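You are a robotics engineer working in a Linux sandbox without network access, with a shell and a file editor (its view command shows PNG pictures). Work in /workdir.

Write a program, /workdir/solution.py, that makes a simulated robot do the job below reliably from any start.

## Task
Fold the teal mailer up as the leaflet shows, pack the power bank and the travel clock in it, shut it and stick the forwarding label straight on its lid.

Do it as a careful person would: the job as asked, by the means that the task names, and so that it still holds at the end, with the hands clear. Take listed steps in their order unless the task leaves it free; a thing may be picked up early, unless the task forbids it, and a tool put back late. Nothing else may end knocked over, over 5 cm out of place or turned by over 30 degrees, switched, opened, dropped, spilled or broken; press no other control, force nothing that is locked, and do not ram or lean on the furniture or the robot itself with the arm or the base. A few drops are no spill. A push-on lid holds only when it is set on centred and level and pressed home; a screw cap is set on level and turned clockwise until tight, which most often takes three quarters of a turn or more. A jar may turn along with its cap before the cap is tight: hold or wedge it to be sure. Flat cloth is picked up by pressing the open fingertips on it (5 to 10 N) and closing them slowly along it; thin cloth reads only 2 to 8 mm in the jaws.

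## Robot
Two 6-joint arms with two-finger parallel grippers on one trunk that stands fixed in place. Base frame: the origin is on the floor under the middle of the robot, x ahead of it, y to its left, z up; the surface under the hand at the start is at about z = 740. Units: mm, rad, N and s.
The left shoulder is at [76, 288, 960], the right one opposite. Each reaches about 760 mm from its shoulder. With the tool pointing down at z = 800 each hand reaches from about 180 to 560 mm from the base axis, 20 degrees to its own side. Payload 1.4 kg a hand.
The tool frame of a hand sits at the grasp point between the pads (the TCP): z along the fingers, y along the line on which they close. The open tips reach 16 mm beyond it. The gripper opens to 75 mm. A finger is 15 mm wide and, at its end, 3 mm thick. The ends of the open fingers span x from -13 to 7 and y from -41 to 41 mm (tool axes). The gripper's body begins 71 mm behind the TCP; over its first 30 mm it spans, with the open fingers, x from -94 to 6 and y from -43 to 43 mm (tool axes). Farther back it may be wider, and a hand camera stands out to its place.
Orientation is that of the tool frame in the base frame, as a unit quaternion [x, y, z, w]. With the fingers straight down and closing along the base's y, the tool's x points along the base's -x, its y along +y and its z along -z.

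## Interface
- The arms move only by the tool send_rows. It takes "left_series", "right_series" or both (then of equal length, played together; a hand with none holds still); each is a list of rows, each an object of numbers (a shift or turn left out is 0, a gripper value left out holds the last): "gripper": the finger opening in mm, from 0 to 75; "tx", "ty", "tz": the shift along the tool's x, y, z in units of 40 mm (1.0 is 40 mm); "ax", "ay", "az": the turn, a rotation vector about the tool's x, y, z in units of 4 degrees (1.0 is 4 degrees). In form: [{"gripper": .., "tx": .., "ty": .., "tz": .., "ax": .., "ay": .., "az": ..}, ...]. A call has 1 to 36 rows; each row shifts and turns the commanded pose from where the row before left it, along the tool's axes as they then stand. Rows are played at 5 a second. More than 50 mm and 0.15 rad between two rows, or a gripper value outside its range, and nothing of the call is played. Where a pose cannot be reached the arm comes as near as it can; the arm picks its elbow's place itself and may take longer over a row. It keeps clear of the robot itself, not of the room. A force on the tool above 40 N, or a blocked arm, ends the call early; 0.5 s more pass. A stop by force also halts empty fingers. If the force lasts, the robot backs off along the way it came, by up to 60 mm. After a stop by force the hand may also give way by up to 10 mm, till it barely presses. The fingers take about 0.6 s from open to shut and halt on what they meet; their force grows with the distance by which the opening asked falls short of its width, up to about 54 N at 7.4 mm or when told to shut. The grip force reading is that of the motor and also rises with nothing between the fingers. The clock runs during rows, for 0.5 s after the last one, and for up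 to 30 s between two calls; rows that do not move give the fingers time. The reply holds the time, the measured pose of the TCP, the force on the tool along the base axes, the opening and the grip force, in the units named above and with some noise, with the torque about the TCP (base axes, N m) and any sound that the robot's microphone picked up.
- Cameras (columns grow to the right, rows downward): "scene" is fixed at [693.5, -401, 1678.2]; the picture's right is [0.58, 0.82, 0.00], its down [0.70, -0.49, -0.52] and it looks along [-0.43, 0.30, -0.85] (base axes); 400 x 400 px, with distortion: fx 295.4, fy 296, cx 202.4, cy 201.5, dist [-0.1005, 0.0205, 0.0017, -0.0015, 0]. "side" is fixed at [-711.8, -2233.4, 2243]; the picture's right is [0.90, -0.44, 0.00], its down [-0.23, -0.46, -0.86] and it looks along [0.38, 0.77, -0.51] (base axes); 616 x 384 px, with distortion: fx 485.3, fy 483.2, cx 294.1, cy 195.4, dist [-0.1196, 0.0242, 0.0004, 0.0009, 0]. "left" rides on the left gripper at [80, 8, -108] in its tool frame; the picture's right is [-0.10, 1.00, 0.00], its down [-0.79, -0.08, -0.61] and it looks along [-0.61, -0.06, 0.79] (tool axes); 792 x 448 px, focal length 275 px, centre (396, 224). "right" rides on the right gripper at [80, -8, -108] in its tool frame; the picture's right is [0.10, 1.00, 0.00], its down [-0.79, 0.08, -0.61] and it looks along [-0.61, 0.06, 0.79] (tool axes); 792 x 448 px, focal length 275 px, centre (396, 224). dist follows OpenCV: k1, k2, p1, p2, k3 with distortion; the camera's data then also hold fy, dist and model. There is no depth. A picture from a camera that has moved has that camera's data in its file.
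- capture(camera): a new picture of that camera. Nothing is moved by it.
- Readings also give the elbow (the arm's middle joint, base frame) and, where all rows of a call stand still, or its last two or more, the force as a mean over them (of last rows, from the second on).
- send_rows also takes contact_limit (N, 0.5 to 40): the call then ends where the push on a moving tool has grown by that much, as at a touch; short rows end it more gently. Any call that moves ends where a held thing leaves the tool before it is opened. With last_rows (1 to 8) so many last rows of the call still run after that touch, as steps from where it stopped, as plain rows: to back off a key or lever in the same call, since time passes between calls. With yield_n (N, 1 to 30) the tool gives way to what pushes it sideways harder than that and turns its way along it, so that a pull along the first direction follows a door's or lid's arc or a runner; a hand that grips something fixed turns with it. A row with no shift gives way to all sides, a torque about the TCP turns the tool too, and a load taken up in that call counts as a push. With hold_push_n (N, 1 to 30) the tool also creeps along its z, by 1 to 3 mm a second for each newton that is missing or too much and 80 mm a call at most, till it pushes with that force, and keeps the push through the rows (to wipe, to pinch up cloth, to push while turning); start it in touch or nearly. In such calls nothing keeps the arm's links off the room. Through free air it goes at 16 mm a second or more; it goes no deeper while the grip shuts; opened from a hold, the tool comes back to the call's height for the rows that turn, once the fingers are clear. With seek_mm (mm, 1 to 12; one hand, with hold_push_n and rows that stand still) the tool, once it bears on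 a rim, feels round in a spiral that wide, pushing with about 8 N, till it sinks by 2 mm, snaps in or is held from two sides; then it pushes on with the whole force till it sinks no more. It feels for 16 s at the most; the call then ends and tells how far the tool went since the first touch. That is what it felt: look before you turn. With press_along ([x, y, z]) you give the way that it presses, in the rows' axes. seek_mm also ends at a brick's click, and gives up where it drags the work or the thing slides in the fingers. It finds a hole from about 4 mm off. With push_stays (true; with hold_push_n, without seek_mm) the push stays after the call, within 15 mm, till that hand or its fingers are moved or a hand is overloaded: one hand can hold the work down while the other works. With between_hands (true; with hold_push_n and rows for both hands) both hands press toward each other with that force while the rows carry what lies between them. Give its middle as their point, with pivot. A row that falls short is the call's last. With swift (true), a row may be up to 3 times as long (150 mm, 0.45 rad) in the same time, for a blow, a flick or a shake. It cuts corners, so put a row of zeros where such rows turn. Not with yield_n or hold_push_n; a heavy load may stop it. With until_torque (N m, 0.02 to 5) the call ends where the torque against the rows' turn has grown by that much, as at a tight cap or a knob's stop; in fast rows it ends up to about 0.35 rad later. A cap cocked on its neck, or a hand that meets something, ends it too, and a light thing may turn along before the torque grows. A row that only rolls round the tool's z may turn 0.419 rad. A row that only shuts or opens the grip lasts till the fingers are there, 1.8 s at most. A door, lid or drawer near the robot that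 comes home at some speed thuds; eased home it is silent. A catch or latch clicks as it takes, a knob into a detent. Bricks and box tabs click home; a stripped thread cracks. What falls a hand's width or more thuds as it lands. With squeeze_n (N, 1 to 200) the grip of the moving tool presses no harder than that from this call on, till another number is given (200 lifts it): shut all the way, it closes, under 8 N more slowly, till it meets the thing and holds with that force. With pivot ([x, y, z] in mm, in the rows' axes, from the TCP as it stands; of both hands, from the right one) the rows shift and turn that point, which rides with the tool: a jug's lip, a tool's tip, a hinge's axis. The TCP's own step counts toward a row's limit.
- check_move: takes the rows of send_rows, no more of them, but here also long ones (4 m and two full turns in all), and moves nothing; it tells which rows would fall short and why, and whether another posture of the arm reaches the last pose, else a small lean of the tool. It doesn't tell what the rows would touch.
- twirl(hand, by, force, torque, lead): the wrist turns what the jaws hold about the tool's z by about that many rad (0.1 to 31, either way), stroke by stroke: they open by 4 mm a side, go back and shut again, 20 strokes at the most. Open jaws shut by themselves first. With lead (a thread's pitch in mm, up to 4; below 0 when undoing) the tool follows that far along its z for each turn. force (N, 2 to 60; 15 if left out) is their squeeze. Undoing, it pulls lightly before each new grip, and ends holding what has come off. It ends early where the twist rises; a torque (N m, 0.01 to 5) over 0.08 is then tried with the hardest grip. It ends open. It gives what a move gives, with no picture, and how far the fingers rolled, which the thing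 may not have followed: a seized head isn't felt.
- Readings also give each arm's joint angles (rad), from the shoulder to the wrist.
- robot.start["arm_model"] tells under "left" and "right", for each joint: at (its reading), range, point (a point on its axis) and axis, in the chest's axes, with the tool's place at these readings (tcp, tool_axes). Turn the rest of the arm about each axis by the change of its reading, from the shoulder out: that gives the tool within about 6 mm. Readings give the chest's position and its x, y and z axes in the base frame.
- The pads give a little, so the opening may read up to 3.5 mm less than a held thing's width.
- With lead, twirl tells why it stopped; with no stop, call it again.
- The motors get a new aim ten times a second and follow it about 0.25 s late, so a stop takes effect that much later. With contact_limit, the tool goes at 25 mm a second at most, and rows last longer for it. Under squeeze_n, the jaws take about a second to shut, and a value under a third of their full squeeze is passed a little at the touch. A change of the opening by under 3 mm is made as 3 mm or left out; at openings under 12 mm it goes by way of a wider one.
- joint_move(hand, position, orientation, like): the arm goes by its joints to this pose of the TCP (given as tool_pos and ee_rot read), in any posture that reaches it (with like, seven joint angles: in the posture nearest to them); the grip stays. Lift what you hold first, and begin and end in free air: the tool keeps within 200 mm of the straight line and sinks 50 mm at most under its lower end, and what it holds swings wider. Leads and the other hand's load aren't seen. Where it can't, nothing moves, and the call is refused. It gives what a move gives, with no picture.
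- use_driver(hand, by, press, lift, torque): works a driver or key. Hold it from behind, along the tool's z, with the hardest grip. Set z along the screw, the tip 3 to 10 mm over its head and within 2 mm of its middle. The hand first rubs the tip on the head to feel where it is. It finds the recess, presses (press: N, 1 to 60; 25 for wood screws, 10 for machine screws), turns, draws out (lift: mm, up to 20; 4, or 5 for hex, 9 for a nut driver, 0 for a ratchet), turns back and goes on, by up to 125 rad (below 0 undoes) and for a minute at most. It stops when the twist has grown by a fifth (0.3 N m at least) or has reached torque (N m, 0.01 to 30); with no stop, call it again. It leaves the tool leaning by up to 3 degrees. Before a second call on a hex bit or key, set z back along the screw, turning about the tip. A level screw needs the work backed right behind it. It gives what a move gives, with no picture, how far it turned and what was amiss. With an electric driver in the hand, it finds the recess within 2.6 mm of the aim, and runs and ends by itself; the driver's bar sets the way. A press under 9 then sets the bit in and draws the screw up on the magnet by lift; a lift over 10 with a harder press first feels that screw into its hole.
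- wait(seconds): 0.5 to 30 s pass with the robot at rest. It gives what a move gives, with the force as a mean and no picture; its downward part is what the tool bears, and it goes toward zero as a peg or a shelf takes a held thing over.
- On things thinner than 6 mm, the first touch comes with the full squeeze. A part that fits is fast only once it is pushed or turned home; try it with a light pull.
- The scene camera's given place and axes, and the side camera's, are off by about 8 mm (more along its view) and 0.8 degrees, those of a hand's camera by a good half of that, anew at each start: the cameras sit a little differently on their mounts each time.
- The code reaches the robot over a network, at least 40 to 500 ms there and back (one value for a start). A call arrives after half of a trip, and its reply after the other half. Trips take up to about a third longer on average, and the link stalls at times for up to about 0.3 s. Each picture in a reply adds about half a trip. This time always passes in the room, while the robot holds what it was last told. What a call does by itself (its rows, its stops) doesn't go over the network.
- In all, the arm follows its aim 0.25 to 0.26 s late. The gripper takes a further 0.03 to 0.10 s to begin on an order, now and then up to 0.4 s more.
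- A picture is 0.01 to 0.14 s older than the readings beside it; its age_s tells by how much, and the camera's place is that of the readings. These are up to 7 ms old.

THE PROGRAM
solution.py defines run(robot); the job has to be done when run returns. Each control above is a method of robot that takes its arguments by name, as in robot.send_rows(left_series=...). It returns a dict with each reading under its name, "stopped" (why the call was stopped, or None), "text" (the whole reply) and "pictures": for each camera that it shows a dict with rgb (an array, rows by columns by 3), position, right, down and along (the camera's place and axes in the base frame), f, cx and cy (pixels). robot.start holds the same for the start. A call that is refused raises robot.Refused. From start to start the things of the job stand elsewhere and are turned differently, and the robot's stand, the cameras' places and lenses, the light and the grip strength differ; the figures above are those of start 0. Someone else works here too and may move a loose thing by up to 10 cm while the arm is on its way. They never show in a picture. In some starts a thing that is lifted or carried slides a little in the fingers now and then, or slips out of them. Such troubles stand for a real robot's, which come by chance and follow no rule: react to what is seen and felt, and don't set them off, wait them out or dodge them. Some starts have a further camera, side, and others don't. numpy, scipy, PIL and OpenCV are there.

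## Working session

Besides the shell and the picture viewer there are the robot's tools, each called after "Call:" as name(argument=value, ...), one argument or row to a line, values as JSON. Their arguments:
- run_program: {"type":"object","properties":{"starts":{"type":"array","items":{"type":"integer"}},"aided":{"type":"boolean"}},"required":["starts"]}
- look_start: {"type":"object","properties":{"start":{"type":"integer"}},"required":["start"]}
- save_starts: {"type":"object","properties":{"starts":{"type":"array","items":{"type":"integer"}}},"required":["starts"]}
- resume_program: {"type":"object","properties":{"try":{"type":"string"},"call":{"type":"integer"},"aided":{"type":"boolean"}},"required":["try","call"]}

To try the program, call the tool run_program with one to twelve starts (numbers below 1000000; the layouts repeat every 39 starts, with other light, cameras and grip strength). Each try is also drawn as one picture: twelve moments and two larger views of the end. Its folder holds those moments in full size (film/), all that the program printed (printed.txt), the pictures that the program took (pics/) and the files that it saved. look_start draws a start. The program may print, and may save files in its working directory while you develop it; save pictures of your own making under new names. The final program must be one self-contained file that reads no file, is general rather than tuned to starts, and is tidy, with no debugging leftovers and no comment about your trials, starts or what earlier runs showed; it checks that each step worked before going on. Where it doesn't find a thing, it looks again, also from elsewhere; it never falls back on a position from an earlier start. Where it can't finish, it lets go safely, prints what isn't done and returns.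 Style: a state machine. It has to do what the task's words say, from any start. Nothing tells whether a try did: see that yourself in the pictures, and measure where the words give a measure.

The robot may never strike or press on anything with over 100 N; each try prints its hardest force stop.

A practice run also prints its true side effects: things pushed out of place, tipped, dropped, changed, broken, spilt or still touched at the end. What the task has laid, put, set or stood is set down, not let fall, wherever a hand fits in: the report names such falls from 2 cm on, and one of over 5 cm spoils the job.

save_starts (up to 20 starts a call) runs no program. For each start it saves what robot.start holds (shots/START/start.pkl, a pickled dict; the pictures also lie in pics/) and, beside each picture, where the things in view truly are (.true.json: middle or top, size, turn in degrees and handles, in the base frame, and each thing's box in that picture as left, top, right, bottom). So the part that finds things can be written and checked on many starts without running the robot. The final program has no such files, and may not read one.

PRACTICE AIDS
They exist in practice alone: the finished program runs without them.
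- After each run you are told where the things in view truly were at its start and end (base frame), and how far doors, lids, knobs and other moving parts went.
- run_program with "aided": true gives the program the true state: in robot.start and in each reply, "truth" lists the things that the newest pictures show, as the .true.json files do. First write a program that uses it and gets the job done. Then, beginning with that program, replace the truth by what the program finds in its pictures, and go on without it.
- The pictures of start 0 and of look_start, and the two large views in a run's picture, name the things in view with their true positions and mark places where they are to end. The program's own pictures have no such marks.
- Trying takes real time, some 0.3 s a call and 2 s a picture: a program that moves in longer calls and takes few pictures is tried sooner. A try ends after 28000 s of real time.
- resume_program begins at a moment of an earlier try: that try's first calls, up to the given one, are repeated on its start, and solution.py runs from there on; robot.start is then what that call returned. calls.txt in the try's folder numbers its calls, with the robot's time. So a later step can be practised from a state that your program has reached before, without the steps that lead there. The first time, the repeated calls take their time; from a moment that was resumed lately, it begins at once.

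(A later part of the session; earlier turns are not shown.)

```bash
cd /workdir && cat src/bench.py src/motion.py
```

```text
# ---------------------------------------------------------------- looking, playing strokes and shifting the mailer

Load = namedtuple('Load', 'thing stroke points')


class Bench:
    """The robot at its table, with what it believes."""
    HOME = np.array([230.0, 330.0, 960.0])
    OUTLOOKS = (((320, 230, 990), 10, 65), ((300, 170, 980), 0, -5), ((330, 260, 975), 0, -60))

    def __init__(self, robot):
        self.rig = Rig(robot)
        self.arms = self.rig.arms
        self.belief = Belief({hand: arm.model for hand, arm in self.arms.items()})
        self.planner = Planner(self.arms, self.belief)
        self.hold, self.anchor = None, None
        self.loads = {}

    # ---- going about

    @property
    def free_hands(self):
        return [hand for hand in HANDS if hand not in self.loads and not (self.hold and self.hold.hand == hand)]

    def travel(self, hand, goal, opening):
        arm, load = self.arms[hand], self.loads.get(hand)
        path = self.planner.route(hand, goal, max(arm.width, 0 if load else opening), load and load.points)
        self.rig.play({hand: (arm.commands(path), None if load else opening)}, rest=2)

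    def go_home(self, hand):
        goal = frame(DOWN, self.HOME * (1, SIDE[hand], 1))
        if apart(self.arms[hand].tool, goal)[0] > 30:
            self.travel(hand, goal, WIDE)

    def stand_back(self, hands=HANDS):
        for hand in hands:
            if hand in self.free_hands:
                self.go_home(hand)

    # ---- looking

    def overview(self):
        """Pictures of the whole table, from high above it."""
        shots = []
        for place, pitch, yaw in self.OUTLOOKS:
            goals = {hand: frame(rot_z(SIDE[hand] * yaw) @ rot_y(-pitch) @ DOWN, np.multiply(place, (1, SIDE[hand], 1)))
                     for hand in self.free_hands}
            self.rig.play({hand: self.rig.along(hand, goal, WIDE, step=28, angle=6) for hand, goal in goals.items()}, rest=3)
            shots += [self.rig.shot(hand) for hand in goals]
        return shots

    def outlooks(self, hands, target, worth, **ranges):
        """Worth, hand and tool frame of some views of a target, the best first."""
        options = [(worth(shot), hand, tool) for hand in hands for tool, shot in self.planner.views(hand, target, **ranges)]
        return sorted(options, key=lambda option: -option[0])

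    def view(self, outlooks):
        """Take a picture from the best of some outlooks."""
        if not outlooks:
            raise Setback('no camera can get a view')
        _, hand, tool = outlooks[0]
        self.travel(hand, tool, WIDE)
        return self.rig.shot(hand)

    def gaze(self, hand, target):
        """Take a picture of a target from as nearly above it as may be."""
        return self.view(self.outlooks([hand], target, lambda shot: unit(shot.camera[:3, 3] - target)[2], steepness=(40, 88), distance=(180, 300)))

    def learn(self, shots, start=None, reaches=(16, 10, 6)):
        """Fit the belief to pictures, if they bear it out."""
        mean, cov, found = self.belief.interpret(shots, start, reaches)
        agreement = np.concatenate([edges.agreement() for edges in found])
        if len(agreement) >= 20 and agreement.mean() > 0.62:
            self.belief.adopt(mean, cov)
            return True
        return False

    def locate(self, shot, reach, turns):
        """Find the mailer in a picture, within some reach and turns of where it is believed to be."""
        steps = np.arange(-reach, reach + 1, 50.0)
        start = self.belief.mean.copy()
        self.belief.aim(shot, start)
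        place = cover([shot], self.belief.shape, self.belief.place + list(itertools.product(steps, steps, turns)))
        start[Belief.PLACE.start + np.array([0, 1, 5])] = place
        return self.learn([shot], start, (30, 20, 14, 9, 6))

    def notice(self, shot, shift=2.0, twist=0.6):
        """Follow the mailer in a picture, however it has moved."""
        self.belief.loosen(shift, twist, 2.0)
        if len(self.belief.edges(shot, self.belief.mean).points) < 25 or self.learn([shot]):
            return
        self.belief.loosen(12, 4, 10)
        if not self.learn([shot], reaches=(28, 18, 12, 6)):
            self.belief.loosen(60, 25, 0)
            if not self.locate(shot, 100, (-30, 0, 30)):
                raise Setback('the mailer does not look as it should')

    def look(self, hand, shift=2.0, twist=0.6):
        self.notice(self.rig.shot(hand), shift, twist)

    def inspect(self, name, tolerance):
        """Whether looking makes the angle of a crease known to some degrees. A hand lets go if the other cannot see it."""
        panel = BLANK.index[name]
        weights = np.eye(Belief.SIZE)[Belief.SHAPE.start + panel]
        for attempt in range(4):
            if self.belief.doubt(name) <= tolerance:
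                break
            target = apply(self.belief.box() @ BLANK.frames(self.belief.shape)[panel], (*BLANK.outlines[panel].mean(0), 0))
            options = self.outlooks(self.free_hands, target, lambda shot: self.belief.gain(shot, weights), steepness=(20, 80), count=12)
            if self.hold and (attempt > 1 or not options or options[0][0] < self.belief.doubt(name) - tolerance):
                self.release()
            elif options:
                self.notice(self.view(options), 1, 0.3)
        return self.belief.doubt(name) <= tolerance

    # ---- strokes

    def leg(self, stroke, name, part=slice(None), openings=None, **options):
        leg, box = stroke.legs[name], self.belief.box()
        if openings is None and stroke.hand not in self.loads:
            openings = leg.openings[part]
        self.rig.move(stroke.hand, box @ leg.poses[part], openings, rotate(box[:3, :3], leg.forces[part]), leg.point, **options)

    def arrive(self, stroke, name, part=slice(None), tolerance=1.2, **options):
        """Play a leg and end exactly at its last pose."""
        leg = stroke.legs[name]
        self.leg(stroke, name, part, rest=2, **options)
        self.rig.settle(stroke.hand, self.belief.box() @ leg.poses[part][-1], leg.point, tolerance)

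    def follow(self, stroke, name, part=slice(None), tolerance=4.0, most=22.0, offset=np.zeros(3), **options):
        """Play a leg pose by pose, making up for how far the card holds the fingers back. Gives that amount."""
        leg, box, arm = stroke.legs[name], self.belief.box(), self.arms[stroke.hand]
        for pose, opening, force in list(zip(box @ leg.poses, leg.openings, rotate(box[:3, :3], leg.forces)))[part]:
            for _ in range(3):
                self.rig.move(stroke.hand, frame(None, offset) @ pose, opening, force, leg.point, step=7.5, **options)
                error = apply(pose, leg.point) - apply(arm.tool, leg.point)
                offset = offset + 0.8 * error
                offset *= min(1, most / np.linalg.norm(offset))
                if np.linalg.norm(error) < tolerance:
                    break
        return offset

    def press(self, stroke, name, **options):
        """Play a leg by its forces, never asking for a pose far beyond what the fingers have met."""
        leg, box, arm = stroke.legs[name], self.belief.box(), self.arms[stroke.hand]
        for pose, force in zip(box @ leg.poses, rotate(box[:3, :3], leg.forces)):
            ahead = (apply(pose, leg.point) - apply(arm.tool, leg.point)) @ unit(force)
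            self.rig.move(stroke.hand, frame(None, -max(ahead - 2, 0) * unit(force)) @ pose, None, force, leg.point, **options)

    def choose(self, families, hand):
        stroke = self.planner.best(families, hand)
        if stroke is None:
            raise Setback(f'the {hand} hand has no room for its stroke')
        return stroke

    def approach(self, stroke, tolerance=1.2):
        """Go to a stroke's start, look again, and come up close."""
        near, before = stroke.legs['near'], self.belief.place
        self.stand_back([OTHER[stroke.hand]])
        self.travel(stroke.hand, self.belief.box() @ near.poses[0], near.openings[0])
        self.look(stroke.hand)
        if np.linalg.norm((self.belief.place - before) / (15, 15, 6)) > 1:
            raise Setback('the mailer has moved')
        stroke.reshape(self.belief.shape)
        self.arrive(stroke, 'near', slice(1, None), tolerance)

    def shut_on(self, hand, least, most):
        """Check that the shut fingers hold something of the right thickness."""
        if not least < self.arms[hand].width < most:
            raise Setback(f'the {hand} fingers missed their hold')

    # ---- holding and shifting the mailer

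    def take(self, hold):
        """Have a hand hold the mailer, by a wall between its fingers or by pressing on it."""
        if hold.same(self.hold):
            return
        self.release()
        self.approach(hold, 2 if 'in' in hold.legs else 3)
        box, arm = self.belief.box(), self.arms[hold.hand]
        self.anchor = box @ hold.legs['press'].poses[-1]
        if 'in' in hold.legs:
            self.arrive(hold, 'in', step=10)
            self.rig.grip(hold.hand, 0, rest=3, squeeze_n=200)
            self.shut_on(hold.hand, 1, 13)
            self.anchor = self.anchor @ inverse(box @ hold.legs['in'].poses[-1]) @ arm.tool
            self.belief.expect('front', hold.shapes[-1, BLANK.index['front']], 2)
        else:
            self.leg(hold, 'press', rest=1)
        self.hold = hold

    def bear(self, share=1.0):
        """Bring the holding hand to its anchor, bearing down with a share of its push."""
        leg = self.hold.legs['press']
        forces = share * np.c_[[0.4, 0.8, 1]] * leg.forces[-1]
        self.rig.move(self.hold.hand, [self.anchor] * 3, None, forces, leg.point, step=10, angle=3, rest=2)

    def steer(self, motion):
        """Move the held mailer from its place by a motion in the base frame, and keep it there."""
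        goal = motion @ self.anchor
        self.rig.move(self.hold.hand, goal, step=8, angle=3, rest=2)
        self.rig.settle(self.hold.hand, goal)

    def release(self):
        if self.hold:
            hold, self.hold = self.hold, None
            self.rig.move(hold.hand, self.anchor, rest=1)
            if 'in' in hold.legs:
                self.rig.grip(hold.hand, 30)
                self.rig.move(hold.hand, backed(self.arms[hold.hand].tool, 65))
            else:
                self.rig.move(hold.hand, lifted(self.anchor, [10, 55]))
            self.belief.loosen(2, 0.6, 2)

    def lies_at(self, place):
        miss = place - self.belief.place
        return np.hypot(*miss[:2]) < 9 and abs(wrap(miss[2])) < 3

    def carry(self, place, handles, wanted):
        """Slide the mailer toward a place by one of its walls, as far as one hold can."""
        places = self.planner.passage(place)
        hold, count = self.planner.handle(handles, places, [self.hold, wanted])
        self.take(hold)
        self.stand_back()
        grip = inverse(self.belief.box()) @ self.anchor
        goals = box_at(places[:count]) @ grip
        self.rig.move(hold.hand, goals, step=14, angle=4, rest=2)
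        self.rig.settle(hold.hand, goals[-1])
        reached = self.arms[hold.hand].tool @ inverse(grip)
        self.belief.put((*reached[:2, 3], heading(reached[:3, 0])), 3, 1)
        self.anchor = self.belief.box() @ grip

    def drag(self, place, friction=0.6, slip=0.2):
        """Drag the flat mailer toward a place under two fingertips, one stretch of the way."""
        self.release()
        start, places = self.belief.place, self.planner.passage(place)
        holds, count = self.planner.draggers(DRAGS, places)
        for hold in holds:
            if hold.gap_to(self.arms[OTHER[hold.hand]].balls) < 30:
                self.go_home(OTHER[hold.hand])
            self.travel(hold.hand, self.belief.box() @ hold.legs['near'].poses[0], 0)
        self.look(holds[0].hand)
        if not self.lies_at(start):
            return
        start, places = self.belief.place, places[:count]
        track = np.concatenate([np.linspace(a, b, 4)[1:] for a, b in zip([start, *places], places)])
        track, presses, pulls = start + (1 + slip) * (track - start), {}, {}
        for hold in holds:
            leg, arm = hold.legs['press'], self.arms[hold.hand]
            poses = box_at(np.r_[[start], track]) @ leg.poses[-1]
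            steps = np.diff(apply(poses, leg.point), axis=0)
            forces = leg.forces[-1] - friction * leg.forces[-1, 2] * steps / np.maximum(np.linalg.norm(steps, axis=1, keepdims=True), 1.5)
            presses[hold.hand] = self.rig.along(hold.hand, self.belief.box() @ np.r_[hold.legs['near'].poses[1:], leg.poses],
                                                0, np.r_[[0 * UP], leg.forces], leg.point)
            pulls[hold.hand] = arm.joint_path(poses[1:]), forces, leg.point
        self.rig.play(presses, rest=1)
        self.belief.put(places[-1], 14, 5)
        self.rig.play({hand: (self.arms[hand].commands(*pull), None) for hand, pull in pulls.items()}, rest=2)
        self.rig.play({hand: self.rig.along(hand, lifted(arm.tool, [3, 12, 50])) for hand, arm in self.arms.items()}, rest=2)
        self.look(holds[0].hand)


# ---------------------------------------------------------------- moving the arms

TIP_END = np.array([0.0, 0.0, 16.0])
WIDE = 75.0


class Arm:
    """One arm: its readings, the pose last commanded, and commands that make up for the joints' friction."""
    FRICTION = np.radians([0.33, 1.1, 0.65, 0.45, 0.62, 0.45])

    def __init__(self, hand, start):
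        self.hand = hand
        chest = frame(orthonormal(np.array(start['chest axes']).T), start['chest position'])
        self.chain = Chain(start['arm_model'][hand], chest, SIDE[hand])
        self.model, self.lens = ArmModel(self.chain), Lens(start['pictures'][hand])
        self.read(start)
        self.resync()
        self.opening = min(self.width, WIDE)

    def read(self, reply):
        self.stated = frame(Rotation.from_quat(reply[self.hand + '_ee_rot']).as_matrix(), reply[self.hand + '_tool_pos'])
        self.q = self.chain.refine(self.stated, np.array(reply[self.hand + '_joint angles'])[JOINTS])
        self.width = reply[self.hand + '_grip_width']
        self.force = np.array(reply[self.hand + '_contact_force'])

    def resync(self):
        self.command, self.q_command = self.stated.copy(), self.q.copy()

    @property
    def lean(self):
        """Which way each joint is being urged, from -1 to 1."""
        return np.clip((self.q_command - self.q) / self.FRICTION, -1, 1)

    @property
    def tool(self):
        return self.model.links(self.q, self.lean)[0]

    @property
    def balls(self):
        """The arm where it is, and where the robot takes its command to put it."""
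        return np.array([Bulk.centres(links, self.width)
                         for links in (self.model.links(self.q), self.chain.forward(self.q_command))])

    def joint_path(self, frames):
        path, margin = self.model.solve(frames)
        if margin.min() < -4:
            raise Setback(f'the {self.hand} arm cannot reach that far')
        return path

    def commands(self, path, forces=None, point=TIP_END):
        """Commands that lead each joint by its friction along a path, and bear with forces at a tool point."""
        lead, last, out = self.lean * self.FRICTION, self.q, []
        for q in path:
            lead = np.clip(lead + 12 * (q - last), -self.FRICTION, self.FRICTION)
            out.append(q + lead)
            last = q
        return np.array(out) + (0 if forces is None else self.model.strain(path, forces, point))

    def even(self, commands, openings):
        """Commands with their openings, and steps put in wherever one would be too long for a row."""
        commands = np.clip(commands, *(self.chain.limits + (0.004, -0.004)).T)
        openings = np.broadcast_to(self.opening if openings is None else openings, len(commands))
        joints = np.r_[[self.q_command], commands]
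        frames, out = self.chain.forward(joints)[0], []
        for i, opening in enumerate(openings):
            distance, angle = apart(frames[i], frames[i + 1])
            count = int(np.ceil(max(distance / 44, angle / 7.6, 1e-6)))
            out += [(q, opening) for q in np.linspace(joints[i], joints[i + 1], count + 1)[1:]]
        return out

    def rows(self, steps):
        rows = []
        for q, opening in steps:
            T = self.chain.forward(q)[0]
            step = inverse(self.command) @ T
            values = np.r_[step[:3, 3] / 40, np.degrees(rot_log(step[:3, :3])) / 4]
            rows.append(dict(zip(('tx', 'ty', 'tz', 'ax', 'ay', 'az'), map(float, values))))
            if opening != self.opening:
                rows[-1]['gripper'] = self.opening = float(np.clip(opening, 0, WIDE))
            self.command, self.q_command = T, q
        return rows


class Rig:
    """Both arms and the robot that plays their rows."""

    def __init__(self, robot):
        self.robot, self.heard, self.slips = robot, '', 0
        self.arms = {hand: Arm(hand, robot.start) for hand in HANDS}

    def play(self, moves, rest=0, **options):
        """Play commands and openings, given per hand. A stop is a setback unless a contact limit asks for one."""
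        steps = {hand: self.arms[hand].even(*move) for hand, move in moves.items()}
        length = max(map(len, steps.values())) + rest
        steps = {hand: some + [some[-1]] * (length - len(some)) for hand, some in steps.items()}
        for first in range(0, length, 36):
            series = {hand + '_series': self.arms[hand].rows(some[first:first + 36]) for hand, some in steps.items()}
            reply = self.robot.send_rows(**series, **options)
            self.heard += ''.join(line for line in reply['text'].splitlines() if 'heard' in line)
            for arm in self.arms.values():
                arm.read(reply)
            if not reply['stopped'] and 'short by' not in reply['text']:
                continue
            left = {hand: ([arm.q_command], None) for hand, arm in self.arms.items()}
            for arm in self.arms.values():
                arm.resync()
            slip = re.search(r'row (\d+).*left the tool', reply['text'])
            if slip:
                self.slips += 1
                first = min(first + int(slip[1]), length - 1)
                left.update({hand: tuple(zip(*some[first:])) for hand, some in steps.items()})
                return self.play(left, **options)
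            if 'contact_limit' in options:
                return False
            raise Setback(f"a move ended early: {reply['stopped'] or 'it fell short'}")
        return True

    def along(self, hand, goals, openings=None, forces=None, point=TIP_END, step=15.0, angle=5.0):
        """Commands and openings for a path through goals; openings and forces are given at the goals."""
        arm = self.arms[hand]
        goals = np.reshape(goals, (-1, 4, 4))
        pieces = [densify(a, [b], step, angle, point) for a, b in zip([arm.tool, *goals], goals)]
        ends = np.cumsum([len(piece) for piece in pieces]) - 1
        rows = np.arange(ends[-1] + 1)
        if openings is not None:
            openings = np.interp(rows, ends, np.broadcast_to(openings, len(goals)))
        if forces is not None:
            forces = np.array([np.interp(rows, ends, part) for part in np.broadcast_to(forces, (len(goals), 3)).T]).T
        return arm.commands(arm.joint_path(np.concatenate(pieces)), forces, point), openings

    def move(self, hand, goals, openings=None, forces=None, point=TIP_END, step=15.0, angle=5.0, **options):
        return self.play({hand: self.along(hand, goals, openings, forces, point, step, angle)}, **options)

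    def grip(self, hand, opening, rest=2, **options):
        """Work the fingers alone. Gives the width that they come to."""
        arm = self.arms[hand]
        self.play({hand: ([arm.q_command], opening)}, rest, **options)
        return arm.width

    def pause(self, seconds):
        reply = self.robot.wait(seconds=seconds)
        for arm in self.arms.values():
            arm.read(reply)

    def settle(self, hand, goal, point=TIP_END, tolerance=1.2):
        """Work off what the soft joints leave between the tool and its goal."""
        arm = self.arms[hand]
        for _ in range(3):
            distance = apart(arm.tool, goal, point)[0]
            if distance < tolerance:
                break
            if distance > 16:
                raise Setback(f'something is in the way of the {hand} hand')
            error = arm.joint_path(goal) - arm.q
            urge, need = arm.q_command - arm.q, np.sign(error) * arm.FRICTION
            slipping = np.sign(error) * (urge - need) > -0.3 * arm.FRICTION
            urge = np.where(np.abs(error) > np.radians(0.08), np.where(slipping, urge, need) + error, urge)
            self.play({hand: ([arm.q + urge], None)}, rest=2)

    def shot(self, hand):
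        picture = self.robot.capture(camera=hand)['pictures'][hand]
        image = cv2.GaussianBlur(np.ascontiguousarray(picture['rgb'][..., :3]), (0, 0), 0.7)
        return Shot(self.arms[hand], self.arms[hand].q, [arm.balls[0] for arm in self.arms.values()], image)
```

```bash
cd /workdir && cat src/strokes.py src/repertoire.py
```

```text
# ---------------------------------------------------------------- strokes
#
# Most strokes are laid out in a crease's frame: x out along the unfolded panel, y along the crease, z the way
# it folds. The fingers close across the crease. 'side' is the end of the crease that the camera faces, 'lean'
# tilts the hand toward its camera, 'roll' tilts it the way the panel folds.

def length_of(name):
    return {'outer': WALL, 'front': FRONT_END - FLOOR_Y, 'tuck': TUCK_END - TUCK_Y}.get(name.rstrip('RL'), 50.6)


def side_panels(end):
    return [name + end for name in ('outer', 'top', 'inner', 'front_ear', 'back_ear')]


def across(side, lean, roll):
    return rot_y(-roll) @ pointing(-UP, vectors(0, side, 0)) @ rot_y(-lean)


def fingertip(lean, offset=0.0):
    """The tool point that touches first when the hand leans; offset picks a finger."""
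    return vectors(np.clip(0.4 * lean, -4, 4), offset, 16)


def pinch_stroke(name, push=12.0, gap=6.0):
    """One fingertip bears on the card behind a crease and slides up to it; the other rolls the flap up by its edge."""
    length, touches = length_of(name), (name, BLANK.names[BLANK.parent[BLANK.index[name]]])

    def build(shape, side, lean, along):
        crease, start = BLANK.crease(name, shape), shape[BLANK.index[name]]
        caught = length * sin(start) + CARD / 2

        def leg(rolls, heights, opening, press=0.0, inward=0.0, free=0.0):
            rolls, span = np.asarray(rolls, float), np.maximum(opening, length - 2)
            angles = np.degrees(np.arcsin(np.minimum((span * sin(rolls) + caught * cos(rolls)) / length, 0.95)))
            inner = length * cos(angles) + caught * sin(rolls) - (span - free) * cos(rolls)
            poses = crease @ placed(across(side, lean, rolls), vectors(inner, along, heights), fingertip(lean, -side * span / 2))
            return Leg(poses, opening, BLANK.changed(shape, **{name: angles}), fingertip(lean, -side * 28), touches,
                       push * np.asarray(press), -UP - inward * crease[:3, 0])
        rolls = np.array([0, 3, 7, 11, 15, 19, 24, 30, 36, 42]) * (1 - start / 80)
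        return 0.05 * np.abs(lean - 10), {
            'near': leg(-2.4, [55, 9], WIDE, free=gap),
            'press': leg(-2.4, [5, 1, -2, -2, 0, 0, 0], WIDE, [0, 0, 0, 0, 0.3, 0.65, 1], free=gap),
            'shut': leg([-2.4], 0, WIDE - gap - 3, 1, 0.15),
            'roll': leg(rolls, 0, np.maximum(63 - 3 * np.arange(10), 45), 1, 0.15),
            'open': leg([20, 13], 0, np.array([55, WIDE]), 0.7, free=np.array([0, gap])),
            'leave': leg([13, 8], [25, 60], WIDE, free=gap)}
    return build


def press_stroke(touches, height=0.0, opening=0.0, push=8.0):
    """The fingertips press down on level card."""
    def build(shape, x, y, facing, lean):
        def leg(heights, press=0.0):
            poses = placed(rot_z(facing) @ across(1, lean, 0), vectors(x, y, height + heights), fingertip(lean))
            return Leg(poses, opening, shape, fingertip(lean), touches, press)
        return 0.04 * np.abs(lean - 10), {
            'near': leg(np.array([50, 10])),
            'press': leg(np.array([4, 1, -1, -1, 0, 0, 0, 0]), push * np.array([0, 0, 0, 0.15, 0.3, 0.55, 0.8, 1]))}
    return build


def held(name, lean, side, along, depth, angles):
    """The tool's frame, in a crease's frame, with a flap between its fingers."""
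    reach = length_of(name) - depth
    return placed(across(side, lean, angles - 90), vectors(reach * cos(angles), along, reach * sin(angles)), fingertip(lean))


def bite_legs(name, shape, side, lean, along, slope, aloft=False):
    """The fingers come down a slope, one under a raised flap and one over it, and shut. Also gives their depth."""
    length, crease, start = length_of(name), BLANK.crease(name, shape), shape[BLANK.index[name]]
    R, point = across(side, lean, slope - 90), fingertip(lean)
    depth = 22.0 if aloft else np.minimum(24, (length * sin(start) - 7.5) / sin(slope))
    opening = 54.0 if aloft else 36.0
    aside = opening / 2 - (27 if name == 'tuck' else 6 if aloft else np.clip((start - 10) / 4, 2, 16))
    u = length * cos(start) - depth * cos(slope) - aside * sin(slope)
    z = length * sin(start) - depth * sin(slope) + aside * cos(slope)
    way, depth = np.array([60, 34]), np.minimum(depth + 5 * (not aloft), 24)
    outside = (u + way * cos(slope), z + way * sin(slope)) if start > 30 or aloft else (u + 26, z + np.array([40, 0]))
    return depth, {
        'near': Leg(crease @ placed(R, vectors(outside[0], along, outside[1]), point), opening, shape),
        'in': Leg(crease @ placed(R, vectors(u, along, z), point), opening, shape, touches=(name,)),
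        'shut': Leg(crease @ held(name, lean, side, along, depth, slope), 0.0, shape, touches=(name,))}


def wall_stroke(ear, end=156, rest=92, aloft=False, push=16):
    """A hand takes an ear by its faces, and by it folds the ear's wall right over and back upright."""
    wall = ear.split('_')[0]

    def build(shape, side, lean, along, slope, middle, last):
        depth, legs = bite_legs(ear, shape, side, lean, along, slope, aloft)

        def leg(angles, opening=0.0, back=0.0, press=0.0):
            bends = middle + np.where(angles < 90, slope - middle, 1.1 * (middle - last)) * cos(angles)
            poses = BLANK.crease(ear, BLANK.changed(shape, **{wall: angles})) @ held(ear, lean, side, along, depth, bends)
            part = Leg(backed(poses, back), opening, BLANK.changed(shape, **{wall: angles, ear: bends}),
                       touches=(ear, 'wing' + ear[-1]), press=press)
            part.alone = True
            return part
        start = shape[BLANK.index[wall]]
        for part in legs.values():
            part.raised = 16.0 * (aloft and start < 30)
        legs.update(over=leg(np.linspace(start + 14, end - 12, 10), press=np.linspace(1, 4, 10)),
                    iron=leg(np.full(3, end), press=push * np.array([0.5, 0.8, 1])),
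                    back=leg(np.linspace(end - 16, rest, 4), press=np.linspace(5, 1, 4)),
                    leave=leg(np.array([rest, rest]), 36.0, [15, 50]))
        return 0.08 * np.abs(slope - 35) + 0.05 * np.abs(last), legs
    return build


def flap_stroke(name, end=154, push=16):
    """A hand takes a raised flap by its faces, folds it right over and brings it back upright."""
    def build(shape, side, lean, along):
        start = shape[BLANK.index[name]]
        depth, legs = bite_legs(name, shape, side, lean, along, start)

        def leg(angles, opening=0.0, back=0.0, press=0.0):
            poses = BLANK.crease(name, shape) @ held(name, lean, side, along, depth, angles)
            return Leg(backed(poses, back), opening,
                       BLANK.changed(shape, **{name: angles}), touches=(name,), press=press)
        legs.update(over=leg(np.linspace(start + 24, end - 10, 6), press=np.linspace(1, 4, 6)),
                    iron=leg(np.full(3, end), press=push * np.array([0.5, 0.8, 1])),
                    back=leg(np.linspace(end - 16, 92, 4), press=np.linspace(5, 1, 4)),
                    leave=leg(np.array([90, 90]), 36.0, [15, 50]))
        return 0.05 * np.abs(lean), legs
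    return build


def clamp_stroke(name, push, upright=None):
    """A hand takes a standing wall, or a rolled side, by its faces, and bears down on it."""
    layers, touches = (3.4, side_panels(name[-1])) if name.startswith('outer') else (0.0, (name,))

    def build(shape, side, lean, along):
        crease, start = BLANK.crease(name, shape) @ frame(None, (-layers, 0, 0)), shape[BLANK.index[name]]

        def leg(angle, back, opening, press=0.0):
            poses = backed(crease @ held(name, lean, side, along, 24, angle), back)
            return Leg(poses, opening, BLANK.changed(shape, **{name: angle}), touches=touches, press=press)
        return 0.05 * np.abs(lean - 10), {
            'near': leg(start, [70, 42], 30.0), 'in': leg(start, [0], 30.0), 'press': leg(upright or start, [0], 0.0, push)}
    return build


def poke_stroke(name, end, sink=0.0, radius=40.0, push=2.2, rest=78):
    """The shut fingertips push a flap right over, and let it come back."""
    point = np.array([0, 0, 12.0])

    def build(shape, up, along, lean, twist, first, last):
        crease, start = BLANK.crease(name, shape), shape[BLANK.index[name]]

        def leg(angles, gap, press=0.0, back=0.0):
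            slopes = first + (last - first) * np.clip(angles / 130, 0, 1)
            R = across(up, lean, slopes - 90) @ rot_z(twist)
            place = vectors(radius * cos(angles) + gap * sin(angles), along, radius * sin(angles) - gap * cos(angles))
            way = rotate(crease[:3, :3], vectors(-sin(angles), 0, cos(angles))) - sink * np.clip(angles / 45 - 1.5, 0, 1)[:, None] * UP
            poses = backed(crease @ placed(R, place, point), back)
            return Leg(poses, 0.0, BLANK.changed(shape, **{name: angles}), point, (name,), press, way)
        over, back = np.linspace(start, end, 9), np.linspace(end - 18, rest, 4)
        return 0.05 * np.abs(first + 35) + 0.04 * np.abs(last - 45) + 0.06 * np.abs(lean - 35), {
            'near': leg(np.array([start, start]), np.array([20, 14]), back=[45, 0]),
            'over': leg(over, 6, push * np.clip((over - start) / 25, 0, 1)),
            'back': leg(back, 6, push * (back - rest) / 70),
            'leave': leg(np.array([rest, rest]), 14, back=[5, 55])}
    return build


def roll_stroke(end, first=35.0, moment=160.0):
    """One fingertip rolls a side up and over; the other finger backs the outer wall, and the two shut on it."""
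    panels = [name + end for name in ('outer', 'top', 'inner')]

    def build(shape, side, lean, along):
        crease, shape = BLANK.crease(panels[0], shape), BLANK.changed(shape, front=88.0, back=88.0)

        def leg(outer, top, inner, radius, slopes, load=0.0, drag=0.0, back=0.0, opening=None):
            outer, top, inner, radius, slopes = (np.asarray(v, float) for v in (outer, top, inner, radius, slopes))
            shapes, flap = BLANK.changed(shape, **dict(zip(panels, (outer, top, inner)))), outer + top + inner
            u = WALL * cos(outer) + 7 * cos(outer + top) + radius * cos(flap) + 3 * sin(flap)
            z = WALL * sin(outer) + 7 * sin(outer + top) + radius * sin(flap) - 3 * cos(flap)
            if opening is None:
                opening = np.where(flap > 140, (6 - u) / sin(slopes), np.clip(z - 25, 4, 50))
            point = fingertip(lean, -side * opening / 2)
            poses = crease @ placed(across(side, lean, slopes - 90), vectors(u, along, z), point)
            lever = np.where(top > 25, radius + 7 * (inner < 20), np.hypot(u, z))
            way = vectors(-sin(flap) * (flap < 180), 0, cos(flap)) + drag * vectors(cos(flap), 0, sin(flap))
            return Leg(backed(poses, back), opening, shapes, fingertip(lean), panels,
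                       load * moment / lever, rotate(crease[:3, :3], way))
        rise = np.array([12, 24, 38, 52, 66, 80, 90, 90])
        return 0.06 * np.abs(lean - 20), {
            'near': leg([5, 5], 0, 0, 44, first, back=[70, 30]),
            'up': leg(rise, [0, 0, 2, 4, 6, 7, 8, 30], [0, 0, 2, 4, 6, 6, 6, 8], [44, 44, 44, 42, 40, 38, 36, 34],
                      first + (58 - first) * np.clip(rise / 45 - 1, 0, 1), load=1),
            'over': leg(90, [50, 70, 88, 90], [10, 12, 16, 32], 33, [58, 62, 68, 74], load=1),
            'down': leg(90, 90, [48, 62, 74], [36, 40, 44], [82, 90, 90], load=1, drag=1),
            'shut': leg(90, 90, [88], 48, 90),
            'leave': leg([90, 90], 90, 88, 48, 90, back=[0, 75], opening=30.0)}
    return build


def nudge_stroke(end, radius=125.0, upright=104.0):
    """The shut fingertips push the back wall upright, from behind a wing."""
    point, s = np.array([0, 0, 12.0]), 1 if end == 'R' else -1

    def build(shape, lean, slope, twist):
        crease, start = BLANK.crease('back', shape), shape[BLANK.index['back']]

        def leg(angles, gap, back=0.0):
            angles = np.asarray(angles, float)
            place = vectors(radius * cos(angles) + gap * sin(angles), -s * 108, radius * sin(angles) - gap * cos(angles))
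            poses = crease @ placed(across(-s, lean, slope - 90) @ rot_z(twist), place, point)
            return Leg(backed(poses, back), 0.0, BLANK.changed(shape, back=angles),
                       point, ('wing' + end,))
        return 0.05 * np.abs(slope - 50), {
            'near': leg([start, start], 20, [50, 0]), 'push': leg(np.linspace(start, upright, 4), 6),
            'leave': leg([84, 84], 20, [0, 50])}
    return build


def seat_stroke(end, push=20.0):
    """The fingertips press across a rolled side's ridge, so that its tabs go home."""
    def build(shape, facing, tilt, along):
        R = rot_x(tilt) @ rot_z(facing) @ across(1, 0, 0)

        def leg(heights, press=0.0):
            poses = placed(R, vectors(SIGN[end] * (FLOOR_X - 5), along, heights), TIP_END)
            return Leg(poses, 0.0, shape, TIP_END, side_panels(end), press)
        return 0.05 * np.abs(tilt) + 0.05 * np.abs(along), {
            'near': leg(np.array([115, 74])), 'press': leg(np.array([63, 63, 63, 63]), push * np.array([0, 0.3, 0.7, 1]))}
    return build


def thing_stroke(pose, half, slack=20.0):
    """A hand takes a flat thing across its width, or sets it down; the pose is that of its underside."""
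    def build(shape, facing, lean, tilt, skew, along):
        R = rot_z(skew) @ rot_y(tilt) @ across(facing, lean, 0)
        opening = np.minimum(2 * half[0] + slack + 0.8 * np.abs(skew), WIDE)
        grip = pose @ placed(R, vectors(0, along - 4 * facing * sin(lean), (half[0] + 6) * np.abs(sin(tilt))), fingertip(lean))

        def leg(heights, press=0.0):
            return Leg(frame(None, np.reshape(heights, (-1, 1)) * UP) @ grip, opening, shape, fingertip(lean), ('floor',), press)
        return 0.05 * np.abs(lean - 25) + 0.6 * np.abs(tilt) + 0.3 * np.abs(skew) + 0.1 * np.abs(along), {
            'near': leg([85, 30]), 'in': leg([5, 0], np.array([0, 2]))}
    return build


def tuck_stroke(end=110.0):
    """A hand takes the tuck flap by its faces and folds it forward while the lid leans back."""
    def build(shape, side, lean, along, slope, back):
        depth, legs = bite_legs('tuck', shape, side, lean, along, slope, aloft=True)

        def leg(lids, tucks, opening=0.0, away=0.0, press=0.0):
            both = BLANK.changed(shape, lid=lids, tuck=tucks)
            poses = BLANK.crease('tuck', both) @ held('tuck', lean, side, along, depth, tucks)
            return Leg(backed(poses, away), opening, both, touches=('tuck',), press=press)
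        t = np.linspace(0.25, 1, 4)
        legs.update(over=leg(-back * t, slope + (end - slope) * t, press=5),
                    back=leg(-back * (1 - t), end * (1 - 0.45 * t), press=4 * (1 - t)),
                    leave=leg(0 * back, np.full(2, 0.55 * end), 36.0, [15, 50]))
        return 0.05 * np.abs(lean) + 0.2 * back, legs
    return build


def curl_stroke(name, radius=36.0, push=4.0, rest=90):
    """One fingertip rolls a flap over; the other gets behind the panel that bears it, and the two shut on both."""
    touches = (name, 'lid', 'tuck')

    def build(shape, side, lean, along, first, last):
        crease, start = BLANK.crease(name, shape), shape[BLANK.index[name]]

        def leg(angles, gap, press=0.0, back=0.0):
            angles = np.asarray(angles, float)
            slopes = first + (last - first) * np.clip(angles / 130, 0, 1)
            reach, give = np.interp(angles, [20, 80], [radius + 4, radius]), np.interp(angles, [0, 25, 80, 115], [0, 10, 10, 0])
            u, z = reach * cos(angles) + gap * sin(angles), reach * sin(angles) - gap * cos(angles) + give * (gap < 10)
            opening = np.interp(angles, [95, 140, 180], [radius + 22, radius * sin(140) + 6, 0]) + 4 * (angles > 165)
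            poses = crease @ placed(across(side, lean, slopes - 90), vectors(u, along, z), fingertip(lean, -side * opening / 2))
            way = rotate(crease[:3, :3], vectors(-sin(angles), 0, cos(angles) * (angles < 90)))
            return Leg(backed(poses, back), opening, BLANK.changed(shape, **{name: angles}),
                       fingertip(lean), touches, press, way)
        over, back = np.linspace(start, 145, 8), np.linspace(150, rest, 4)
        return 0.05 * np.abs(first + 20) + 0.2 * np.abs(last) + 0.04 * np.abs(np.abs(lean) - 30), {
            'near': leg([start, start], np.array([20, 14]), back=[45, 0]),
            'over': leg(over, 3, push * np.clip((over - start) / 25, 0, 1)),
            'shut': leg([160, 172], 2),
            'back': leg(back, 3, push * (back - rest) / 70),
            'leave': leg([rest, rest], 14, back=[5, 55])}
    return build


def close_stroke(bend=112.0, radius=37.0, behind=50.0):
    """One finger bends the tuck in and the other lowers the lid, till the tuck is behind the front wall; then it presses."""
    chord = radius * cos(bend) + CARD / 2 * sin(bend) + behind, radius * sin(bend) + CARD / 2 * (1 - cos(bend))
    span, pitch = np.hypot(*chord), np.degrees(np.arctan2(*chord))

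    def build(shape, side, lean, along):
        def leg(lids, tucks, pitches, opening, place, finger, inward=0.0, down=0.0, back=0.0):
            lids, tucks = np.broadcast_arrays(np.asarray(lids, float), np.asarray(tucks, float))
            both, opening = BLANK.changed(shape, lid=lids, tuck=tucks), np.asarray(opening, float)
            R, crease = across(side, lean, -90 - np.asarray(pitches)), BLANK.crease('tuck', both)
            poses = crease @ placed(R, vectors(place[0], along, place[1]), fingertip(lean, finger * side * opening / 2))
            way = rotate(crease[..., :3, :3], vectors(-np.asarray(inward), 0, down))
            return Leg(backed(poses, back), opening, both, fingertip(lean), ('lid', 'tuck'), 1.0, way)

        def on_tuck(lids, tucks, gap=CARD / 2, **rest):
            tucks = np.asarray(tucks, float)
            place = radius * cos(tucks) + gap * sin(tucks), radius * sin(tucks) - gap * cos(tucks)
            opening = span + 0.45 * (bend - np.maximum(tucks, 92))
            return leg(lids, tucks, np.interp(tucks, [45, 100], [0, pitch]), opening, place, -1, **rest)

        def on_lid(lids, pitches, opening, **rest):
            return leg(lids, 90.0, pitches, opening, (-behind, -CARD / 2), 1, **rest)
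        lid, tuck = shape[BLANK.index['lid']], shape[BLANK.index['tuck']]
        return 0.05 * np.abs(lean) + 0.05 * np.abs(along), {
            'near': on_tuck(lid, [tuck, tuck], np.array([14, 10]), back=[50, 0]),
            'over': on_tuck(lid + np.linspace(0, 12, 5), np.linspace(tuck, 96, 5), inward=[0, 1.5, 3.5, 5, 5], down=[0, 0.5, 0.5, 0, -0.5]),
            'shut': on_tuck(lid + 14, [(96 + bend) / 2, bend], inward=4.5),
            'swing': on_tuck(np.linspace(lid + 14, 50, 4)[1:], np.full(3, bend), inward=[4, 3.5, 3], down=1.2),
            'lower': on_tuck([56, 63, 69], np.full(3, bend), inward=3, down=1.2),
            'press': on_lid([71, 74, 82, 92, 92], [58, 72, 80, 80, 80], [span, span + 6, 72, 72, 72], inward=[1.5, 0, 0, 0, 0], down=[3, 3.5, 4, 5, 8]),
            'leave': on_lid([90, 90], 80, 72, back=[12, 70])}
    return build


LABEL = np.array([35.0, 50.0])
CORNER, OVERHANG = (15.0, 44.0), 24.0
LID_TOP, FEEDER_TOP = WALL + CARD / 2, TABLE_Z + 75


def label_grip(side, lean, slope, place):
    return placed(across(side, lean, slope - 90), place, fingertip(lean))


def peel_stroke(edge):
    """A hand takes the label by an overhanging corner and peels it off; edge is that edge's frame, x pointing off it."""
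    def build(shape, side, lean, slope):
        def leg(slopes, out, up, opening, pull=0.0):
            poses = edge @ label_grip(side, lean, slopes, vectors(out, -side * CORNER[1], up))
            return Leg(poses, opening, shape, fingertip(lean), press=pull, way=edge[:3, :3] @ vectors(cos(70), 0, sin(70)))
        way, slopes = np.array([70, 32]), np.maximum(slope, [40, 55, 55])
        strip = OVERHANG - CORNER[0]
        return 0.3 * (slope - 20) + 0.1 * np.abs(lean), {
            'near': leg(slope, way * cos(slope) - CORNER[0], way * sin(slope), 44.0),
            'in': leg(slope, np.array([-CORNER[0]]), 0, 44.0),
            'peel': leg(slopes, strip * cos(slopes) - OVERHANG, strip * sin(slopes), 0.0, np.array([3, 5, 6])),
            'lift': leg(55, np.array([-14, -10, -4, 5]), np.array([25, 50, 80, 115]), 0.0, np.array([5, 4, 2, 0]))}
    return build


def lay_stroke(place):
    """A hand lays the label on the lid, far edge first, and draws its finger out from under it."""
    free = 2 * LABEL[0] - CORNER[0]

    def build(shape, facing, side, lean, slope):
        far = frame(rot_z(facing), place) @ frame(None, (-LABEL[0], 0, 0))

        def leg(out, up, opening):
            poses = far @ label_grip(side, lean, slope, vectors(out, -side * CORNER[1], up))
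            return Leg(poses, opening, shape, fingertip(lean), BLANK.names)
        down = slope * np.array([1, 0.7, 0.4, 0])
        return 0.3 * (slope - 20), {
            'near': leg(free * cos(slope), free * sin(slope) + np.array([45, 14]), 0.0),
            'down': leg(free * cos(down), np.maximum(free * sin(down), 4), 0.0),
            'out': leg(free + np.array([2, 20, 45, 60]), np.array([7, 7, 12, 45]), 10.0)}
    return build


# ---------------------------------------------------------------- the folds: strokes, holds and stations

class Fold:
    """Strokes for one piece of work, holds for the other hand, stations (hand, x, y, yaw), and the room that will do."""

    def __init__(self, works, holds, *stations, ample=9.0):
        self.works, self.holds, self.stations, self.ample = works, holds, stations, ample


def station(end, x, y, yaw):
    """A station for the right hand at the R end, or its mirror image for the left hand at the L end."""
    return ('right', x, y, yaw) if end == 'R' else ('left', x, -y, -180 - yaw)


BOTH, ROUND = (1, -1), range(0, 360, 30)
FLAT = ['floor'] + [name + end for name in ('outer', 'top', 'inner') for end in SIGN]
FIRST_EAR, BACK_EAR, FLAT_PLACE = 'front_earL', 'back_earR', (400, -40, -119)
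UPRIGHT = 88.5

DRAGS = [Family(press_stroke(BLANK.names, push=6.0), x=[x], y=[y], facing=ROUND, lean=(5, 20))
         for x, y in ((-180, 0), (-120, 0), (-45, 0), (45, 0), (120, 0), (180, 0), (0, -20), (-40, 90), (40, 90), (-45, 175), (45, 175), (0, 245))]
FLAP_HOLD = [Family(press_stroke(FLAT, opening=50.0, push=10.0), x=(80, 120), y=[0], facing=ROUND, lean=(10, 25))]
FRONT_CLAMP = [Family(clamp_stroke('front', 7.0, UPRIGHT), side=BOTH, lean=(0, 15, 30, 42), along=(-40, -22, 22, 40))]
SIDE_CLAMP = {end: [Family(clamp_stroke('outer' + end, 9.0), side=BOTH, lean=(15, 30, 45, 55), along=(-20, 0, 20))] for end in SIGN}
TRAY_CLAMP = FRONT_CLAMP + SIDE_CLAMP['R'] + SIDE_CLAMP['L']

RAISE_EAR = Fold([Family(pinch_stroke(FIRST_EAR), side=BOTH, lean=(0, 10, 20), along=[78])], [], ('left', *FLAT_PLACE))
RAISE_FRONT = Fold([Family(wall_stroke(FIRST_EAR, 104, 52), side=[1], lean=[40], along=[98], slope=[45], middle=[0], last=[0])],
                   FLAP_HOLD, ('left', *FLAT_PLACE))
FOLD_FRONT = Fold([Family(flap_stroke('front'), side=[1], lean=(20, 30, 40, 50), along=(-50, -25, 25, 50))], [], ('right', *FLAT_PLACE), ample=7)
FOLD_BACK = Fold([Family(wall_stroke(BACK_EAR, aloft=True), side=[-1], lean=(-32, -26, -20), along=[100], slope=[50], middle=[0],
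                         last=[-25])], FRONT_CLAMP, ('right', 430, 10, -123), ample=4.5)
FOLD_EAR, ROLL, NUDGE, SEAT, CURL = {}, {}, {}, {}, {}
for END, S in SIGN.items():
    FOLD_EAR['front_ear' + END] = Fold(
        [Family(poke_stroke('front_ear' + END, 156), up=BOTH, along=[-90 * S], lean=(20, 32, 45, 58), twist=ROUND,
                first=(-35, -20, -5), last=(15, 30, 45))], FRONT_CLAMP, station(END, 420, 20, -106))
    FOLD_EAR['back_ear' + END] = Fold(
        [Family(poke_stroke('back_ear' + END, 160, sink=0.5), up=[S], along=(76 * S, 82 * S), lean=(35, 45, 55), twist=ROUND,
                first=(-20, -5, 10), last=(15, 30))], FRONT_CLAMP, station(END, 420, 20, -122), ample=5)
    ROLL[END] = Fold([Family(roll_stroke(END), side=BOTH, lean=(10, 20, 30), along=(-15, 0, 15))], FRONT_CLAMP, station(END, 420, 20, -90))
    NUDGE[END] = [Family(nudge_stroke(END), lean=(20, 35, 50, 60), slope=(50, 65, 80, 90), twist=ROUND)]
    SEAT[END] = [Family(seat_stroke(END), facing=(90, 270), tilt=(-15, 0, 15), along=(-10, 0, 10))]
    CURL[END] = Fold([Family(curl_stroke('wing' + END), side=BOTH, lean=(-50, -35, -20, 0, 20, 35, 50), along=[165 * S],
                             first=(-35, -20, 0), last=(0, 12))], SIDE_CLAMP['L' if END == 'R' else 'R'], station(END, 430, 0, -130), ample=4.5)
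BEND_TUCK = Fold([Family(tuck_stroke(), side=BOTH, lean=range(-45, 46, 15), along=(-25, 0, 25), slope=(3, 15, 30), back=(10, 20, 30, 40))],
                 TRAY_CLAMP, station('L', 430, 10, -133), station('R', 430, 10, -133))
SHUT = Fold([Family(close_stroke(), side=BOTH, lean=range(-30, 31, 15), along=(-25, 0, 25))], [], station('R', 420, -30, -130),
            station('L', 420, -30, -130))
PRESS_LID = Fold([Family(press_stroke(BLANK.names, WALL, 40.0, 12.0), x=[0], y=[-38], facing=ROUND, lean=(0, 15, 30))], [],
                 station('R', 420, -30, -130), station('L', 420, -30, -130))

SLOT, PACKING_PLACE = 28.5, ('right', 420, 20, -92)
LEVEL_GRIP = dict(facing=BOTH, tilt=(0, 5, -5), skew=(0, 10, -10), along=[0])
ANY_GRIP = dict(facing=BOTH, lean=(25, 35, 45), tilt=(0, 5, -5, 10, -10), skew=(0, 10, -10, 18, -18), along=(0, 15, -15))
PARKING = np.array(list(itertools.product(range(290, 531, 40), range(-520, -279, 30), [TABLE_Z])))

LABEL_PLACE = np.array([15.0, 2.0, LID_TOP])
LABEL_GRIP = dict(side=BOTH, lean=(0, 15, -15, 30, -30), slope=(20, 30))
DABS = [[Family(press_stroke(BLANK.names, WALL), x=[LABEL_PLACE[0] + x], y=[LABEL_PLACE[1] + y], facing=ROUND, lean=(0, 15, 30, 45))]
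        for x, y in ((0, 0), (-40, -25), (40, -25), (40, 25), (-40, 25))]
```

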